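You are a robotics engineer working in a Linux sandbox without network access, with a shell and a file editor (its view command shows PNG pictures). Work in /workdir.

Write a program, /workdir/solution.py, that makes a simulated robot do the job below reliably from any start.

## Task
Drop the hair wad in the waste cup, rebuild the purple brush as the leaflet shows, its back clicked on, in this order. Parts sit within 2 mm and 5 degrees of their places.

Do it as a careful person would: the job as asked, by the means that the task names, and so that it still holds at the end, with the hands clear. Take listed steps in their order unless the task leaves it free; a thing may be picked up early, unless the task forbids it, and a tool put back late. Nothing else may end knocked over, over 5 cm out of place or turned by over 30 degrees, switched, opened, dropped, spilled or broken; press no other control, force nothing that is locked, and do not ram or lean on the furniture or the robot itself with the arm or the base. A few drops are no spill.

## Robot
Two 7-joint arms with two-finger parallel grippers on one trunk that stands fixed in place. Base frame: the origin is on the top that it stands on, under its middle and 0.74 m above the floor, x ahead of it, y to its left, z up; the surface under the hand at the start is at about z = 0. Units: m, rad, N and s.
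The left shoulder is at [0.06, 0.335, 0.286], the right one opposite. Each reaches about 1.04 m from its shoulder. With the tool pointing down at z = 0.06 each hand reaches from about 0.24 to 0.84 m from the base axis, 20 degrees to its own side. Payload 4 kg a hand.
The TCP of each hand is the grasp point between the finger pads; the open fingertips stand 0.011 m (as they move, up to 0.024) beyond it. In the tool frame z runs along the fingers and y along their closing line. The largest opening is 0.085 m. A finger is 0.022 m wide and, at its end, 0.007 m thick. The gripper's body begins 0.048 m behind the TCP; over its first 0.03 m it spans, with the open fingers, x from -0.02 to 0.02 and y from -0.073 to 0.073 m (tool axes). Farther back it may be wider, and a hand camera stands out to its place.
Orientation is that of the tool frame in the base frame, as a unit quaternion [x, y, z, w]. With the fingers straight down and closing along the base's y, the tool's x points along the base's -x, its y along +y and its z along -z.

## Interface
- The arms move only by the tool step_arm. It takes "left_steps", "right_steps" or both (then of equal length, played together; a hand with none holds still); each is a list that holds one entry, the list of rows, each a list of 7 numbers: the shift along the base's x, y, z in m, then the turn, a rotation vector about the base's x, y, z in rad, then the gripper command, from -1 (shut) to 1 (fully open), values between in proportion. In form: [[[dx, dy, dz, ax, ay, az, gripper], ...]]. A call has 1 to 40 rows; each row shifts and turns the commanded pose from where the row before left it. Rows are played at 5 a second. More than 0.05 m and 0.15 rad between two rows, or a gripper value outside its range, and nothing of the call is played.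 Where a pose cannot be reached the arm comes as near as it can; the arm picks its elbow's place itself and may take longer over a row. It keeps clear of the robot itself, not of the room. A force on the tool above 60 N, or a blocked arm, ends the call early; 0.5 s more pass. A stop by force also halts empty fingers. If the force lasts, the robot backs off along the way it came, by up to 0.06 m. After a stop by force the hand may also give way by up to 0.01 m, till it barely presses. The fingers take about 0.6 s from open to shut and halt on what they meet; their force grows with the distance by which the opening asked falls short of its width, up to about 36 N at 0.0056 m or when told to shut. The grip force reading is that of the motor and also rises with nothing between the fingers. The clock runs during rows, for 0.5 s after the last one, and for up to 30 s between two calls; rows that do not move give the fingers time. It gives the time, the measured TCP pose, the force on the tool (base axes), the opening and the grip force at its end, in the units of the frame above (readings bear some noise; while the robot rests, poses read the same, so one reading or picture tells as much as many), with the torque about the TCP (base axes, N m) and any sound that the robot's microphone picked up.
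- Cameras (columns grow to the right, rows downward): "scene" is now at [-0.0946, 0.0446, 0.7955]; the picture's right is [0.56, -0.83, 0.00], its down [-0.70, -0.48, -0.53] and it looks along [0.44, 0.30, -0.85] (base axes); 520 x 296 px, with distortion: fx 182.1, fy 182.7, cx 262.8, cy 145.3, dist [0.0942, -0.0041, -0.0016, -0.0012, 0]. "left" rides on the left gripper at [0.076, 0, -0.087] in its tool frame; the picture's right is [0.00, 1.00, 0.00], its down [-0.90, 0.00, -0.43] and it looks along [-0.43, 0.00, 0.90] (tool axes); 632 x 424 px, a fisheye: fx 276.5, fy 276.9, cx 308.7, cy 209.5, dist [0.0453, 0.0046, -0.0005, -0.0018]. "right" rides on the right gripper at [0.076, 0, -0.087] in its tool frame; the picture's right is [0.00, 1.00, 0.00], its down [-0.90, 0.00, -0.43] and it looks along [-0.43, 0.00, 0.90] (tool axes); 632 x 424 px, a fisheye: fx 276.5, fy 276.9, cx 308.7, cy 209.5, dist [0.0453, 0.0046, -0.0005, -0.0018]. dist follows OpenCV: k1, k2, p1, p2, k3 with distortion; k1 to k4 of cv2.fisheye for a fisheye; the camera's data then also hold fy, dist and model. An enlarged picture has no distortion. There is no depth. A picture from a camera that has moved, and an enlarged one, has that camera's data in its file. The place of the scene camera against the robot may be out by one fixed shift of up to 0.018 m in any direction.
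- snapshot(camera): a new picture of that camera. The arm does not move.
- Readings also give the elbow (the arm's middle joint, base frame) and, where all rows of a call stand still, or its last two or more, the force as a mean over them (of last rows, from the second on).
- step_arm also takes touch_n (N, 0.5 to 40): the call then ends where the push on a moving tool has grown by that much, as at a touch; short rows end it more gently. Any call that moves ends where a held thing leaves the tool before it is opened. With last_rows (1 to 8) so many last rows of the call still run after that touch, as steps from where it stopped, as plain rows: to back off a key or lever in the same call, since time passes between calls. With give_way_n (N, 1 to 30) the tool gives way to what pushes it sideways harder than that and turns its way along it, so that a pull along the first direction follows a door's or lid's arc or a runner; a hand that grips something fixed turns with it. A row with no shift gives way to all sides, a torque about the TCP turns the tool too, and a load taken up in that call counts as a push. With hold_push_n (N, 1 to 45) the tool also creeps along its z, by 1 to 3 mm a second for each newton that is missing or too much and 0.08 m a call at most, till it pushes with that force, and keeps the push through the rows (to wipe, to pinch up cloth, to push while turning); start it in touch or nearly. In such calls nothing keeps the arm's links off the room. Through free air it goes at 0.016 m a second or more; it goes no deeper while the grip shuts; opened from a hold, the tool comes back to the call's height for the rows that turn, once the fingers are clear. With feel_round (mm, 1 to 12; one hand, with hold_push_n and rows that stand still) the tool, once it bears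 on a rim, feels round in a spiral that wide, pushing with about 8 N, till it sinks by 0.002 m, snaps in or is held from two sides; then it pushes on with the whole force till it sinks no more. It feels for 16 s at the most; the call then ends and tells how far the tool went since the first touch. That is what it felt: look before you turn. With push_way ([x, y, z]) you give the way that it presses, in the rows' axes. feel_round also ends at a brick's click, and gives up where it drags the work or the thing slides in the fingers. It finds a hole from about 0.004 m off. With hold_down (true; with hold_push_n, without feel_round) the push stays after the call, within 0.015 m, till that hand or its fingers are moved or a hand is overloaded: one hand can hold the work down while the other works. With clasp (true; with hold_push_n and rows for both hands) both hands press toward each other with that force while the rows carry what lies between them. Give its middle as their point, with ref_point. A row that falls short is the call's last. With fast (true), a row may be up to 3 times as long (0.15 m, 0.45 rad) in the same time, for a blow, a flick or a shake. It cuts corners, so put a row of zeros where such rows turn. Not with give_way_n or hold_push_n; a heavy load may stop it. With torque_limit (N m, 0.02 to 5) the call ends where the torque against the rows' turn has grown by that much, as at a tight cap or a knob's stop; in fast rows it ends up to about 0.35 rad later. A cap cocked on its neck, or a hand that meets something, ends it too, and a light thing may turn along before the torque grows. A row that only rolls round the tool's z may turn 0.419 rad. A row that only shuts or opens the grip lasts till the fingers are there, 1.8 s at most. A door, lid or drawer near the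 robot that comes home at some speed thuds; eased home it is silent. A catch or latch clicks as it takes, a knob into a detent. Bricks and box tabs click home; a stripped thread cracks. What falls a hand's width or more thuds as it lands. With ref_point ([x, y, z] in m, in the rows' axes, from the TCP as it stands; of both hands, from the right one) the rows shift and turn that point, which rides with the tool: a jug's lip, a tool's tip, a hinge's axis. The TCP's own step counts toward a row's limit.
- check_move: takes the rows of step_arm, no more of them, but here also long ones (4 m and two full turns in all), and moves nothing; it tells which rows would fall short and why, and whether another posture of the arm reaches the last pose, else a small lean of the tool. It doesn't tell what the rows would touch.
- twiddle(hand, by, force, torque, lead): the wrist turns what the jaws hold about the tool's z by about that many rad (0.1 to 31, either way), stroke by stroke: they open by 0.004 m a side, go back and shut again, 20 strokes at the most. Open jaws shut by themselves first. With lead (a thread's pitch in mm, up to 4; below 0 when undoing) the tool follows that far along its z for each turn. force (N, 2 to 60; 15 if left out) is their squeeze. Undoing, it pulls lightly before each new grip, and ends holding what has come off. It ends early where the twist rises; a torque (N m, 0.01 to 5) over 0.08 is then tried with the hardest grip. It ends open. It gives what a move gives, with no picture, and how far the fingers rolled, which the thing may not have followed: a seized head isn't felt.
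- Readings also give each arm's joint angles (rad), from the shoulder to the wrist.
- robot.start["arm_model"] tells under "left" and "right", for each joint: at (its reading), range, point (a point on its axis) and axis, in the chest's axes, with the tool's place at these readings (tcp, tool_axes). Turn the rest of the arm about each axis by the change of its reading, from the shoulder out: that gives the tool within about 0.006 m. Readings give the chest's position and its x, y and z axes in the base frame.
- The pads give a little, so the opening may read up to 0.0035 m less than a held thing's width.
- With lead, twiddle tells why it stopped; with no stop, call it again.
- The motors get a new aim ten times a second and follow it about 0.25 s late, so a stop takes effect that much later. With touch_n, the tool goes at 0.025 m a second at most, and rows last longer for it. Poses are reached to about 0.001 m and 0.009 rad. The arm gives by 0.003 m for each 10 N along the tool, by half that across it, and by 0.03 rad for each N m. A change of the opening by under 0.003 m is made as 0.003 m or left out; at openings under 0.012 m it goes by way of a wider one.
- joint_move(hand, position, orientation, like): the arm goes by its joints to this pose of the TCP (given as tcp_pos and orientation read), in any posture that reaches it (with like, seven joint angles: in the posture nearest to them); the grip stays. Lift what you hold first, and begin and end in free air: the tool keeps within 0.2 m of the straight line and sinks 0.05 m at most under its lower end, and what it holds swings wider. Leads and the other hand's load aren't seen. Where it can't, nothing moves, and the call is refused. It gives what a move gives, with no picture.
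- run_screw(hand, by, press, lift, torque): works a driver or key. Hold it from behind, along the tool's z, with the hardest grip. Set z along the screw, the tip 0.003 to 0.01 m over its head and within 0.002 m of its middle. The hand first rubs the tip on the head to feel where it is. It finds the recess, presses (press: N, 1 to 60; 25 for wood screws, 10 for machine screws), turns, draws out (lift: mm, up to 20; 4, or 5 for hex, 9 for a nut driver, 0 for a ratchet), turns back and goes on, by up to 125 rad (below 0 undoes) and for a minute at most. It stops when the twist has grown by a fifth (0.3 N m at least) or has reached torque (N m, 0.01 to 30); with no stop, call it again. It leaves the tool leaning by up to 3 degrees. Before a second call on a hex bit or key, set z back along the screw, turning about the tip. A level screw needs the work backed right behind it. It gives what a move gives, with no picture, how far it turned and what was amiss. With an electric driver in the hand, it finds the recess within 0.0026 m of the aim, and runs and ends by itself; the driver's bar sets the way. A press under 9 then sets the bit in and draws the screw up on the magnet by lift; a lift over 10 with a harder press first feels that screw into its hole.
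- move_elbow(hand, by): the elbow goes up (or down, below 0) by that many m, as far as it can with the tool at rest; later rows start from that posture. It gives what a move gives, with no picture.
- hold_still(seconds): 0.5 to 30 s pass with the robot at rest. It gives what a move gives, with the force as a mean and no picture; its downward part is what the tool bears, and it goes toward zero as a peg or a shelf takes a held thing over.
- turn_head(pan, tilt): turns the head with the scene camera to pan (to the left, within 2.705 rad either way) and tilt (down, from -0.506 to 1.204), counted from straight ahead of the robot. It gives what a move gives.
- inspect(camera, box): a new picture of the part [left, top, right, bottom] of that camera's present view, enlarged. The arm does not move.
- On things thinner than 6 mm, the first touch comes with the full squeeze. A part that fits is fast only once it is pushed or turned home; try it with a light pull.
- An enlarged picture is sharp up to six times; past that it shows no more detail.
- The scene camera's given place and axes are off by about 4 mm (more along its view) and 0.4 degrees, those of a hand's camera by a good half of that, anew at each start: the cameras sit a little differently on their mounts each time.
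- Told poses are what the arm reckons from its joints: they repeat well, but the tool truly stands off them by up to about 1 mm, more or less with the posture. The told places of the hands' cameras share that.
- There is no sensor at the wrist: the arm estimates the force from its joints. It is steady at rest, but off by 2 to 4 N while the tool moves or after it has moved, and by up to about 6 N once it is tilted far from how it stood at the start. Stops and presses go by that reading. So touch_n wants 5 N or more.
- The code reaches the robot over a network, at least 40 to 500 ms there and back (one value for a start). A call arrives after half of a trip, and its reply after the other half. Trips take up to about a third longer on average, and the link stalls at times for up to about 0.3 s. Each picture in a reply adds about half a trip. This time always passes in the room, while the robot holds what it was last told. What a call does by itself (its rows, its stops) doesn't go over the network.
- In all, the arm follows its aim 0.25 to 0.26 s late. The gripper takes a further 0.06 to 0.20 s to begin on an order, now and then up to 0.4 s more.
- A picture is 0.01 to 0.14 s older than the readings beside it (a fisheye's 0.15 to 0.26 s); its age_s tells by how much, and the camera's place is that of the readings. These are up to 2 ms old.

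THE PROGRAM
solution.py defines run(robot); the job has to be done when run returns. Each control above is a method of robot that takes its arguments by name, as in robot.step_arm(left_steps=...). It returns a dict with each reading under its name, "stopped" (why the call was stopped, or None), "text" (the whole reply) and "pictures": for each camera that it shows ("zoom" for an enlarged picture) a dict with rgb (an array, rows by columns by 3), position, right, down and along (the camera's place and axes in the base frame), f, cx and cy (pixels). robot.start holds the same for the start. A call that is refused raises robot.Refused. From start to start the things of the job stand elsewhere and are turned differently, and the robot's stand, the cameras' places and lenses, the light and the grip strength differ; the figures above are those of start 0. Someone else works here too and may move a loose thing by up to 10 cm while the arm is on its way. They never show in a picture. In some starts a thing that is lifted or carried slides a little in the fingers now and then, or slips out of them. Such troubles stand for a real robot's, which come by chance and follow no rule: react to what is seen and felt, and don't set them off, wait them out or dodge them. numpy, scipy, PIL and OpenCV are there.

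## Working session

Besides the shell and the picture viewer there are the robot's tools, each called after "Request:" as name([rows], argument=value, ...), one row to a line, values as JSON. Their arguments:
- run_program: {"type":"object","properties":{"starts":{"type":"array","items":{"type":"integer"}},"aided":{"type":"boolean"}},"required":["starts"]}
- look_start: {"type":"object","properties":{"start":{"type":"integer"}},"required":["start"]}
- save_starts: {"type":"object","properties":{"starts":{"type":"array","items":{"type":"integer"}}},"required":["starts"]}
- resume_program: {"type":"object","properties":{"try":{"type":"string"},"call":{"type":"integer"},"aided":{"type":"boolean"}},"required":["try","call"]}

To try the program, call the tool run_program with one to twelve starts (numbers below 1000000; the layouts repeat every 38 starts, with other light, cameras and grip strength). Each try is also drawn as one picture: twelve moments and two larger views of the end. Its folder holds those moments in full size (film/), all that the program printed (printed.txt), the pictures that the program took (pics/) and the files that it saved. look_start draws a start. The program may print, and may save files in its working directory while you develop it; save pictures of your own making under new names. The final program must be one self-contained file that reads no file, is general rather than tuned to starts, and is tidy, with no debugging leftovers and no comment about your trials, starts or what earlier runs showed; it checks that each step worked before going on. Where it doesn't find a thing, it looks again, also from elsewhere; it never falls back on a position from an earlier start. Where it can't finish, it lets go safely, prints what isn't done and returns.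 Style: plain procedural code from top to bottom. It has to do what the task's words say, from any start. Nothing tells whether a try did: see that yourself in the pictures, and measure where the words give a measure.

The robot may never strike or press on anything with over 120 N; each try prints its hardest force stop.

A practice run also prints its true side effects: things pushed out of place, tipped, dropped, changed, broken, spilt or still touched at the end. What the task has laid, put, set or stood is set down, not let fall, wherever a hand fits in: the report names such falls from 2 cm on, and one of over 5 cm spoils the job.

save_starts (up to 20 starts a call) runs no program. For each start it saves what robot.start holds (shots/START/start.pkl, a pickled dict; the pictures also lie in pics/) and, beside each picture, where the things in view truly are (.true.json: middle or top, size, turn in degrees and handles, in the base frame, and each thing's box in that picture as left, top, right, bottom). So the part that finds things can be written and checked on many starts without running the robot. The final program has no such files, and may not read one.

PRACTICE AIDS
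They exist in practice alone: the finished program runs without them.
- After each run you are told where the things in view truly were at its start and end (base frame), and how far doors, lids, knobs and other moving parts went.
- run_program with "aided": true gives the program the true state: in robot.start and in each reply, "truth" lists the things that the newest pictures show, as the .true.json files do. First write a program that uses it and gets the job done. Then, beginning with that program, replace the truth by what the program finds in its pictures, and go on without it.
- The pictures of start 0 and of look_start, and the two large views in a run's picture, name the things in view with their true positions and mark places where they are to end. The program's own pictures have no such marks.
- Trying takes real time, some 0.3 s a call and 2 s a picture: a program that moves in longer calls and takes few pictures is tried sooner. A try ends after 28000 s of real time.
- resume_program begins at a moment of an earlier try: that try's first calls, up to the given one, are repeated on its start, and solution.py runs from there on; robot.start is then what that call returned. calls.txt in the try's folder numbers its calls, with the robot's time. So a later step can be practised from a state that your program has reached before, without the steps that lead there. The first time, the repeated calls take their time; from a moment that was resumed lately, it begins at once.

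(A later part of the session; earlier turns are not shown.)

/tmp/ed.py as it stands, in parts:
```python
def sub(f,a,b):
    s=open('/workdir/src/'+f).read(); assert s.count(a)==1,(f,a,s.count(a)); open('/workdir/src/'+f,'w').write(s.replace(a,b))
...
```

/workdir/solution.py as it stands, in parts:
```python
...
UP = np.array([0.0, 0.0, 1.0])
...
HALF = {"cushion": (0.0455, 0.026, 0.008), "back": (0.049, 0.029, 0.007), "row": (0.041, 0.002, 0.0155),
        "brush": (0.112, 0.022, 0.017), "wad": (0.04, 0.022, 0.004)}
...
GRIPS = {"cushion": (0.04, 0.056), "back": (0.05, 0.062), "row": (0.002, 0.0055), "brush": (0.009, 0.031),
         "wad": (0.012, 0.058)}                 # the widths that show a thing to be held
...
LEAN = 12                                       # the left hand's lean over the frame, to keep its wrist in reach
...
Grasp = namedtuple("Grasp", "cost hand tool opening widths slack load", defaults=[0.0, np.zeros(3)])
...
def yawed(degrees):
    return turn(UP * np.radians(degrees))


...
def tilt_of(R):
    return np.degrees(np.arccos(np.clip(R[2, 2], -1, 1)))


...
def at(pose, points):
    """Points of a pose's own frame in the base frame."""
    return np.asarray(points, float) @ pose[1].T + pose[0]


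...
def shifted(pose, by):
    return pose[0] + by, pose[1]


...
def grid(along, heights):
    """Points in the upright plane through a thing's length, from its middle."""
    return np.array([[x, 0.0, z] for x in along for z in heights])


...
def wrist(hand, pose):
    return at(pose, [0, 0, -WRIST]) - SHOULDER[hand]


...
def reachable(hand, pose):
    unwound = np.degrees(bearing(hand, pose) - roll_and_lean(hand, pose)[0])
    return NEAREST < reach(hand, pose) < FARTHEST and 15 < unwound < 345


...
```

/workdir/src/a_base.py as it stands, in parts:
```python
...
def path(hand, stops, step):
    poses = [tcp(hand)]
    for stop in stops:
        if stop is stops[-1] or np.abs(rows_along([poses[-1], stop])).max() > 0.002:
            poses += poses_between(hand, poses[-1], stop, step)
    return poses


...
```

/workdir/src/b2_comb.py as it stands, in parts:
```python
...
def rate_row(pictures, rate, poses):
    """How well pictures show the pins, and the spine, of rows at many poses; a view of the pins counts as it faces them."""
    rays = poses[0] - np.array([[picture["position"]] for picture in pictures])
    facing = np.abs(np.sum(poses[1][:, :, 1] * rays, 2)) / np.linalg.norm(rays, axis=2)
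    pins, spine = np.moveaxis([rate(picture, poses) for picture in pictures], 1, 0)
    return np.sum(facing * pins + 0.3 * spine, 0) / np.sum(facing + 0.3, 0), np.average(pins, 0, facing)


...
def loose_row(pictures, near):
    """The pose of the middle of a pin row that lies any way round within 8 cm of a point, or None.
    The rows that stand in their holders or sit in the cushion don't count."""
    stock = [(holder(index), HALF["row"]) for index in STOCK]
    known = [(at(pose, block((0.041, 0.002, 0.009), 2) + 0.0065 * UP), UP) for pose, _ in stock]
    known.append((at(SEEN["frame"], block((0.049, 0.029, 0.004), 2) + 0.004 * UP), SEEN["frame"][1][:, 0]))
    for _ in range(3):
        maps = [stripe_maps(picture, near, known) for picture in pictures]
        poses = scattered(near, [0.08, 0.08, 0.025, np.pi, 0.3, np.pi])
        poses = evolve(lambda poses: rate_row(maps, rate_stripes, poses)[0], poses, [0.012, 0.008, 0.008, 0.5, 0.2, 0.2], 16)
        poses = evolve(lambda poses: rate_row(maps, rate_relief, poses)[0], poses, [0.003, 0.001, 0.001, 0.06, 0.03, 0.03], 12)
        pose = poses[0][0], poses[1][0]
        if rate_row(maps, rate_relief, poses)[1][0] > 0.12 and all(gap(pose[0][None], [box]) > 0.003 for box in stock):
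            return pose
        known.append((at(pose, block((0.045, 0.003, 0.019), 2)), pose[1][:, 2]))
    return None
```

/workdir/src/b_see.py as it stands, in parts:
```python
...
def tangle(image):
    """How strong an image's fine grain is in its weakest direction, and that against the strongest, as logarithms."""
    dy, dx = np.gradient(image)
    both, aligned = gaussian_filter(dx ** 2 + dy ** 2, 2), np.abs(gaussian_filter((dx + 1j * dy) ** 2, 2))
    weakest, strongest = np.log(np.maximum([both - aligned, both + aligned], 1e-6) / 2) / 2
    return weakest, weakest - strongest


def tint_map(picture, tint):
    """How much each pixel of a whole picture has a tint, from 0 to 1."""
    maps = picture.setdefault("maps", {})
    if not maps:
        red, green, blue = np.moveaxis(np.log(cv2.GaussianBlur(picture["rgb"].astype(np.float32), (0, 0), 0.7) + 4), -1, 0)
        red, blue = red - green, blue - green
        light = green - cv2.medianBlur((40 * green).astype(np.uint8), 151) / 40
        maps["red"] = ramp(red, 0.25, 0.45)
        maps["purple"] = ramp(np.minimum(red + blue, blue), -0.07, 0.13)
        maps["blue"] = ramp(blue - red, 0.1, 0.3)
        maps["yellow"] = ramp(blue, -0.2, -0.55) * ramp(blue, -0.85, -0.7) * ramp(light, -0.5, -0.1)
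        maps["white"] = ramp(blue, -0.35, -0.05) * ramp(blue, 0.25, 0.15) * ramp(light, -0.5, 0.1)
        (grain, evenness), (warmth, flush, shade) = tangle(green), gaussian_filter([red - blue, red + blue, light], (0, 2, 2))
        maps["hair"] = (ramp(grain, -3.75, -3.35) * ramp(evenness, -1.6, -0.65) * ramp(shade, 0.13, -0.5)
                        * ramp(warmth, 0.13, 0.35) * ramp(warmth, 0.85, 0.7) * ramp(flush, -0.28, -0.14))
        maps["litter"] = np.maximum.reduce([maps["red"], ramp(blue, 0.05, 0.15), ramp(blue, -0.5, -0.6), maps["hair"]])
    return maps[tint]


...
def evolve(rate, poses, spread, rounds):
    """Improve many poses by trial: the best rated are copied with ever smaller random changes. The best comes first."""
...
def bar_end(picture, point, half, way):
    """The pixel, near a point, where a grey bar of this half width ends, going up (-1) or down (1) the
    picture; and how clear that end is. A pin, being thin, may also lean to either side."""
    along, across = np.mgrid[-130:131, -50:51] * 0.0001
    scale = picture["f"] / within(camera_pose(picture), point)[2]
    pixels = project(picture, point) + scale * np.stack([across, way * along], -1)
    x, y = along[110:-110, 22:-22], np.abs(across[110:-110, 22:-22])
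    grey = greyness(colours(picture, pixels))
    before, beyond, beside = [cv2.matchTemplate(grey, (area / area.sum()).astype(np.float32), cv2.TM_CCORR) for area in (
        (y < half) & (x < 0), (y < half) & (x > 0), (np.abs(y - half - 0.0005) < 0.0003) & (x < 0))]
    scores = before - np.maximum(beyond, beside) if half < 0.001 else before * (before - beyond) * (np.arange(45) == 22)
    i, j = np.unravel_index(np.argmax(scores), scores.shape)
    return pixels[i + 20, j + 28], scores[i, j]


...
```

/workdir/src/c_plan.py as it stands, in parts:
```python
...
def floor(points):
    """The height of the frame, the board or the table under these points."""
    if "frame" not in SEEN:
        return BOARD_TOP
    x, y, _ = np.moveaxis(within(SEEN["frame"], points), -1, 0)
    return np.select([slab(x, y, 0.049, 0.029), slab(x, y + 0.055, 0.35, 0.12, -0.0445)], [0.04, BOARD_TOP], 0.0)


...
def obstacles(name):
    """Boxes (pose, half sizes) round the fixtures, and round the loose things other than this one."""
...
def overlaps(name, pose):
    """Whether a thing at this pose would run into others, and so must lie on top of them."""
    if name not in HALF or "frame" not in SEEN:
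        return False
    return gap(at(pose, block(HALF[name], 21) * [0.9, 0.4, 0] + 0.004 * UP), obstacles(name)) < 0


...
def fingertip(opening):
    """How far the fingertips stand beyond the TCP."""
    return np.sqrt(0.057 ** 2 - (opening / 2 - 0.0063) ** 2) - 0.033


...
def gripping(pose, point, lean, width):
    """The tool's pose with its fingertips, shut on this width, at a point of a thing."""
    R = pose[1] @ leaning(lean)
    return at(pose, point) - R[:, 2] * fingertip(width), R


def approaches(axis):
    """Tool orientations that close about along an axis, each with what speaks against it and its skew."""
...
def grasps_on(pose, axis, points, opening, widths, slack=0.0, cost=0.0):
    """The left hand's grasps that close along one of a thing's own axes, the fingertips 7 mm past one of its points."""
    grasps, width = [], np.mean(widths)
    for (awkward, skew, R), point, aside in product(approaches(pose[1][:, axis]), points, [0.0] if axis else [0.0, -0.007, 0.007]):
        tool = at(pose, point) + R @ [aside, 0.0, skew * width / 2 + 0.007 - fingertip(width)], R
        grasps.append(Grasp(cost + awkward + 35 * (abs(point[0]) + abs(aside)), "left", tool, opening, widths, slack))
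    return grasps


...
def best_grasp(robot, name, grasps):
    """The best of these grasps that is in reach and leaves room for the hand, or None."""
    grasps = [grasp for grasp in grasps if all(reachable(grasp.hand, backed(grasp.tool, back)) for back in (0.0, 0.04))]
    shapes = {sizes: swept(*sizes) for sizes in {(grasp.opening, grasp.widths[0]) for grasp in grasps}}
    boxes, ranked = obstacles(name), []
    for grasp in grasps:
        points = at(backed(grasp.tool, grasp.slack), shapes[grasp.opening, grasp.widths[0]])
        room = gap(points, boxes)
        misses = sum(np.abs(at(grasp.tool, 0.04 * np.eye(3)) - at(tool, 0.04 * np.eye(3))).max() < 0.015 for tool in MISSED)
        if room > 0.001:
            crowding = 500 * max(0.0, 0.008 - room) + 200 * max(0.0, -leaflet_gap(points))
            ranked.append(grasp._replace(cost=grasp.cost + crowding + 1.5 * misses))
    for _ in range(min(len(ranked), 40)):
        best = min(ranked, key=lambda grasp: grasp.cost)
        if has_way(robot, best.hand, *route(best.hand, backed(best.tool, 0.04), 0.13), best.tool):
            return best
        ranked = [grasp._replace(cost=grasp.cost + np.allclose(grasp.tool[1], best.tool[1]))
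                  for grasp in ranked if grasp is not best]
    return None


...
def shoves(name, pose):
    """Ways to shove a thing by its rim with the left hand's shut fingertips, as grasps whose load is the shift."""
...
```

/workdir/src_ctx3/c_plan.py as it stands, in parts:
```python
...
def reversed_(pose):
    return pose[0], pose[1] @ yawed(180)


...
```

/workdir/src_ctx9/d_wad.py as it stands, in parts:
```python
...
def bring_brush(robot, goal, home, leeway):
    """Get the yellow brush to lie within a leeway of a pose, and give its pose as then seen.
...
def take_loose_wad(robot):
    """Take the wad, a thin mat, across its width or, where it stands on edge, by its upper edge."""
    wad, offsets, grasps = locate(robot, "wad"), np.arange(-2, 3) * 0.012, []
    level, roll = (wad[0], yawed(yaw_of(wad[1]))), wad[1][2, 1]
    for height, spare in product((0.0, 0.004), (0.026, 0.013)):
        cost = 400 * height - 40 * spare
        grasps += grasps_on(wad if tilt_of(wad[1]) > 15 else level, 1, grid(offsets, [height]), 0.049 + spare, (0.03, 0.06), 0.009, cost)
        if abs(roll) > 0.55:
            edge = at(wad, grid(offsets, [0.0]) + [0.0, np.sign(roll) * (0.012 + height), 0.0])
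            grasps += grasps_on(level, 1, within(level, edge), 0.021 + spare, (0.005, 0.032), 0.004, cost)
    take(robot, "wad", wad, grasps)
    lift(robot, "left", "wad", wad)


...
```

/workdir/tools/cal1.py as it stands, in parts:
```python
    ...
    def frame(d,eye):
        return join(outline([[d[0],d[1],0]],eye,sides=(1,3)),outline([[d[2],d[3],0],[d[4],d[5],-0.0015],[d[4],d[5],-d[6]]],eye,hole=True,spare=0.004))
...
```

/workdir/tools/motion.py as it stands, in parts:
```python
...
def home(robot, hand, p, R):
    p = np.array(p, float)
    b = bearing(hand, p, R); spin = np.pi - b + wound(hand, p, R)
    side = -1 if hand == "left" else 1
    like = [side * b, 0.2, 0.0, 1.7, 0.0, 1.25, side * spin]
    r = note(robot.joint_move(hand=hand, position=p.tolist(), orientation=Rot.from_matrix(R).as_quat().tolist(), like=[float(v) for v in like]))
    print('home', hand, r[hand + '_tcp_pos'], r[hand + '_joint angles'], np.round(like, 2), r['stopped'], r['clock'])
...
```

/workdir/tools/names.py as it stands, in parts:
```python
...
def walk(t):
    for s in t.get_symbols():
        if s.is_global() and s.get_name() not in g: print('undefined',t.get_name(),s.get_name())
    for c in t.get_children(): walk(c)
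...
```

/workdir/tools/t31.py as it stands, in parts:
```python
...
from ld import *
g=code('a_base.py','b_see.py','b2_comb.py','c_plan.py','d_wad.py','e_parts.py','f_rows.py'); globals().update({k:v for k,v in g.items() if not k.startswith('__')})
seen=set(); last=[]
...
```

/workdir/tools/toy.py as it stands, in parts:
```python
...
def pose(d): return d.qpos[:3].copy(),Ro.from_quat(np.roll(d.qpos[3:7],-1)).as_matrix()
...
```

```bash
cd /workdir; python3 - <<'E'
import sys; sys.path.insert(0,'tools')
from ed import *
sub('b2_comb.py','''    """How well pictures show the pins, and the spine, of rows at many poses; a view of the pins counts as it faces them."""''','''    """How well pictures show rows at many poses, as a whole and the pins alone; a view counts as it faces the pins."""''')
sub('b2_comb.py','''        poses = evolve(lambda poses: rate_row(maps, rate_stripes, poses)[0], poses, [0.012, 0.008, 0.008, 0.5, 0.2, 0.2], 16)
        poses = evolve(lambda poses: rate_row(maps, rate_relief, poses)[0], poses, [0.003, 0.001, 0.001, 0.06, 0.03, 0.03], 12)
''','''        for rate, spread, rounds in ((rate_stripes, [0.012, 0.008, 0.008, 0.5, 0.2, 0.2], 16),
                                     (rate_relief, [0.003, 0.001, 0.001, 0.06, 0.03, 0.03], 12)):
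            poses = evolve(lambda poses: rate_row(maps, rate, poses)[0], poses, spread, rounds)
''')
sub('b_see.py','''        red, green, blue = np.moveaxis(np.log(cv2.GaussianBlur(picture["rgb"].astype(np.float32), (0, 0), 0.7) + 4), -1, 0)
''','''        smooth = cv2.GaussianBlur(picture["rgb"].astype(np.float32), (0, 0), 0.7)
        red, green, blue = np.moveaxis(np.log(smooth + 4), -1, 0)
''')
sub('b_see.py','''        (grain, evenness), (warmth, flush, shade) = tangle(green), gaussian_filter([red - blue, red + blue, light], (0, 2, 2))
''','''        grain, evenness = tangle(green)
        warmth, flush, shade = gaussian_filter([red - blue, red + blue, light], (0, 2, 2))
''')
sub('b_see.py','''    scores = before - np.maximum(beyond, beside) if half < 0.001 else before * (before - beyond) * (np.arange(45) == 22)
''','''    in_line = np.arange(45) == 22
    scores = before - np.maximum(beyond, beside) if half < 0.001 else before * (before - beyond) * in_line
''') if 0 else None
E
for x in b_see.py:318 b_see.py:319 b_see.py:320; do sed -n "${x#*:}p" src/${x%:*}; done; awk 'length>120{print FILENAME":"FNR": "$0}' src/[a-g]*_*.py
```

```text
    x, y = along[110:-110, 22:-22], np.abs(across[110:-110, 22:-22])
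    grey = greyness(colours(picture, pixels))
    before, beyond, beside = [cv2.matchTemplate(grey, (area / area.sum()).astype(np.float32), cv2.TM_CCORR) for area in (
src/b_see.py:320:     before, beyond, beside = [cv2.matchTemplate(grey, (area / area.sum()).astype(np.float32), cv2.TM_CCORR) for area in (
src/c_plan.py:97:     """The left tool's pose that shows a thing clear of the fingers and their load, from as near as arm and leaflet allow."""
src/c_plan.py:199:     for yaw, lean, distance, aside in (180, -10, 0.18, 0.0), (-90, 15, 0.17, -0.085), (-90, 15, 0.17, 0.085), (0, LEAN, 0.15, 0.0):
src/c_plan.py:243:     """Points in the tool frame on the fingers, which thicken away from their tips, and on knuckles, camera and wrist."""
src/c_plan.py:244:     fingers = [[x, side * (opening / 2 + y * (0.007 + 0.45 * back)), fingertip(opening) - back] for x, side, y, back in product(
src/c_plan.py:270:     for (awkward, skew, R), point, aside in product(approaches(pose[1][:, axis]), points, [0.0] if axis else [0.0, -0.007, 0.007]):
src/c_plan.py:290:         misses = sum(np.abs(at(grasp.tool, 0.04 * np.eye(3)) - at(tool, 0.04 * np.eye(3))).max() < 0.015 for tool in MISSED)
src/c_plan.py:338:     tools = [gripping((place, yawed(yaw)), [x, 0.0, floor(place) + 0.007 - place[2]], 0, 0.085) for x in (-0.007, 0.0, 0.007)]
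src/c_plan.py:344:     """What speaks against shoving a point of a thing by a shift: how much of the way is blocked, and how little room there is at the end."""
src/c_plan.py:348:     sheet = np.array(list(product(np.linspace(-1, 1, 9), np.linspace(-1, 1, 21)))) @ np.diag(HALF[name])[np.argsort(HALF[name])[1:]]
src/c_plan.py:381:     best = best_grasp(robot, name, [way for way in shoves(name, pose) if reachable("left", shifted(way.tool, way.load))])
src/d_wad.py:7:     return Grasp(40 * abs(offset) + abs(lean) / 15 + 30 * (0.05 - opening) + flipped, hand, tool, opening, GRIPS["brush"])
src/d_wad.py:65:         grasps += grasps_on(wad if tilt_of(wad[1]) > 15 else level, 1, grid(offsets, [height]), 0.049 + spare, (0.03, 0.06), 0.009, cost)
src/d_wad.py:107:         bring_brush(robot, min((shifted(home[0], by) for by in shifts), key=lambda goal: overlaps("brush", goal)), home, 0.018)
src/e_parts.py:46:         grasp = best_grasp(robot, name, [Grasp(0, "left", gripping(end, height * UP, LEAN, width), width + 0.016, GRIPS[name])
src/f_rows.py:28:     """Take the row out of a holder, along the empty holders and across to the frame; gives its pose in the tool frame."""
src/f_rows.py:63:     """Grasps on a fallen row: by the outer pins, which needs room beneath them, by the spine's ends, and by the faces."""
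```

```bash
cd /workdir; python3 - <<'E'
import sys; sys.path.insert(0,'tools')
from ed import *
sub('b_see.py','''    before, beyond, beside = [cv2.matchTemplate(grey, (area / area.sum()).astype(np.float32), cv2.TM_CCORR) for area in (
        (y < half) & (x < 0), (y < half) & (x > 0), (np.abs(y - half - 0.0005) < 0.0003) & (x < 0))]
''','''    areas = (y < half) & (x < 0), (y < half) & (x > 0), (np.abs(y - half - 0.0005) < 0.0003) & (x < 0)
    before, beyond, beside = [cv2.matchTemplate(grey, np.float32(area / area.sum()), cv2.TM_CCORR) for area in areas]
''')
sub('c_plan.py','''shows a thing clear of the fingers and their load, from as near as arm and leaflet allow."""''','''shows a thing clear of the fingers and their load, from as near as
    arm and leaflet allow; with that distance."""''')
sub('c_plan.py','''    for yaw, lean, distance, aside in (180, -10, 0.18, 0.0), (-90, 15, 0.17, -0.085), (-90, 15, 0.17, 0.085), (0, LEAN, 0.15, 0.0):
''','''    views = (180, -10, 0.18, 0.0), (-90, 15, 0.17, -0.085), (-90, 15, 0.17, 0.085), (0, LEAN, 0.15, 0.0)
    for yaw, lean, distance, aside in views:
''')
sub('c_plan.py','''    """Points in the tool frame on the fingers, which thicken away from their tips, and on knuckles, camera and wrist."""
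    fingers = [[x, side * (opening / 2 + y * (0.007 + 0.45 * back)), fingertip(opening) - back] for x, side, y, back in product(
        np.linspace(-0.011, 0.011, 5), (-1, 1), (0.0, 0.5, 1.0), (0.0, 0.008, 0.018, 0.03, 0.045))]
''','''    """Points in the tool frame on the fingers, which thicken from their tips on, and on knuckles, camera and wrist."""
    places = product(np.linspace(-0.011, 0.011, 5), (-1, 1), (0.0, 0.5, 1.0), (0.0, 0.008, 0.018, 0.03, 0.045))
    fingers = [[x, side * (opening / 2 + y * (0.007 + 0.45 * back)), fingertip(opening) - back]
               for x, side, y, back in places]
''')
sub('c_plan.py','''    grasps, width = [], np.mean(widths)
    for (awkward, skew, R), point, aside in product(approaches(pose[1][:, axis]), points, [0.0] if axis else [0.0, -0.007, 0.007]):
''','''    grasps, width, asides = [], np.mean(widths), [0.0] if axis else [0.0, -0.007, 0.007]
    for (awkward, skew, R), point, aside in product(approaches(pose[1][:, axis]), points, asides):
''')
sub('c_plan.py','''    boxes, ranked = obstacles(name), []
''','''    boxes, marks, ranked = obstacles(name), 0.04 * np.eye(3), []
''')
sub('c_plan.py','at(grasp.tool, 0.04 * np.eye(3)) - at(tool, 0.04 * np.eye(3))','at(grasp.tool, marks) - at(tool, marks)')
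sub('c_plan.py','''    tools = [gripping((place, yawed(yaw)), [x, 0.0, floor(place) + 0.007 - place[2]], 0, 0.085) for x in (-0.007, 0.0, 0.007)]
''','''    tools = [gripping((place, yawed(yaw)), point, 0, 0.085)
             for point in grid((-0.007, 0.0, 0.007), [floor(place) + 0.007 - place[2]])]
''')
sub('c_plan.py','''    """What speaks against shoving a point of a thing by a shift: how much of the way is blocked, and how little room there is at the end."""''','''    """What speaks against shoving a point of a thing by a shift: a blocked way, and lack of room at its end."""''')
sub('c_plan.py','''    sheet = np.array(list(product(np.linspace(-1, 1, 9), np.linspace(-1, 1, 21)))) @ np.diag(HALF[name])[np.argsort(HALF[name])[1:]]
''','''    long_axes = np.diag(HALF[name])[np.argsort(HALF[name])[1:]]
    sheet = np.array(list(product(np.linspace(-1, 1, 9), np.linspace(-1, 1, 21)))) @ long_axes
''')
sub('c_plan.py','''    best = best_grasp(robot, name, [way for way in shoves(name, pose) if reachable("left", shifted(way.tool, way.load))])
''','''    ways = [way for way in shoves(name, pose) if reachable("left", shifted(way.tool, way.load))]
    best = best_grasp(robot, name, ways)
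''')
sub('d_wad.py','''    return Grasp(40 * abs(offset) + abs(lean) / 15 + 30 * (0.05 - opening) + flipped, hand, tool, opening, GRIPS["brush"])
''','''    cost = 40 * abs(offset) + abs(lean) / 15 + 30 * (0.05 - opening) + flipped
    return Grasp(cost, hand, tool, opening, GRIPS["brush"])
''')
sub('d_wad.py','''        cost = 400 * height - 40 * spare
        grasps += grasps_on(wad if tilt_of(wad[1]) > 15 else level, 1, grid(offsets, [height]), 0.049 + spare, (0.03, 0.06), 0.009, cost)
''','''        cost = 400 * height - 40 * spare
        grasps += grasps_on(wad if tilt_of(wad[1]) > 15 else level, 1, grid(offsets, [height]),
                            0.049 + spare, (0.03, 0.06), 0.009, cost)
''')
sub('d_wad.py','''        bring_brush(robot, min((shifted(home[0], by) for by in shifts), key=lambda goal: overlaps("brush", goal)), home, 0.018)
''','''        goal = min((shifted(home[0], by) for by in shifts), key=lambda pose: overlaps("brush", pose))
        bring_brush(robot, goal, home, 0.018)
''')
sub('e_parts.py','''        grasp = best_grasp(robot, name, [Grasp(0, "left", gripping(end, height * UP, LEAN, width), width + 0.016, GRIPS[name])
                                         for end in (pose, reversed_(pose))])
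''','''        tools = [gripping(end, height * UP, LEAN, width) for end in (pose, reversed_(pose))]
        grasp = best_grasp(robot, name, [Grasp(0, "left", tool, width + 0.016, GRIPS[name]) for tool in tools])
''')
sub('f_rows.py','''    """Take the row out of a holder, along the empty holders and across to the frame; gives its pose in the tool frame."""''','''    """Take a holder's row along the empty holders and across to the frame; gives its pose in the tool frame."""''')
sub('f_rows.py','''    """Grasps on a fallen row: by the outer pins, which needs room beneath them, by the spine's ends, and by the faces."""''','''    """Grasps on a fallen row: by the outer pins, with room beneath them, by the spine's ends, and by the faces."""''')
E
tools/build.sh g_main.py; awk 'length>120{print FILENAME":"FNR": "$0}' solution.py; python3 - <<'E'
import ast,re
src=open('/workdir/solution.py').read(); t=ast.parse(src)
names=[n.name for n in t.body if isinstance(n,(ast.FunctionDef,ast.ClassDef))]+[x.id for n in t.body if isinstance(n,ast.Assign) for tt in n.targets for x in ast.walk(tt) if isinstance(x,ast.Name)]+[a.asname or a.name for n in t.body if isinstance(n,(ast.Import,ast.ImportFrom)) for a in n.names]
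print('unused',[n for n in names if len(re.findall(r'\b'+n+r'\b',src))<2])
for f in ast.walk(t):
    if isinstance(f,ast.FunctionDef):
        st={x.id for x in ast.walk(f) if isinstance(x,ast.Name) and isinstance(x.ctx,ast.Store)}|{a.arg for a in f.args.args}; ld={x.id for x in ast.walk(f) if isinstance(x,ast.Name) and isinstance(x.ctx,ast.Load)}
        if st-ld-{'_'}: print(f.name,st-ld-{'_'})
E
python3 tools/mock.py | tail -1 | cut -c1-80; tail -c 200 solution.py
```

```text
unused []
Not done: finding the things, taking the hair wad off the yellow brush, dropping
e work(robot, rebuilding)
    untidy += work(robot, [("taking the hands away", clear_hands)])
    print("Not done: " + ", ".join(step[0] for step in undone + untidy) if undone or untidy else "Done.")
```

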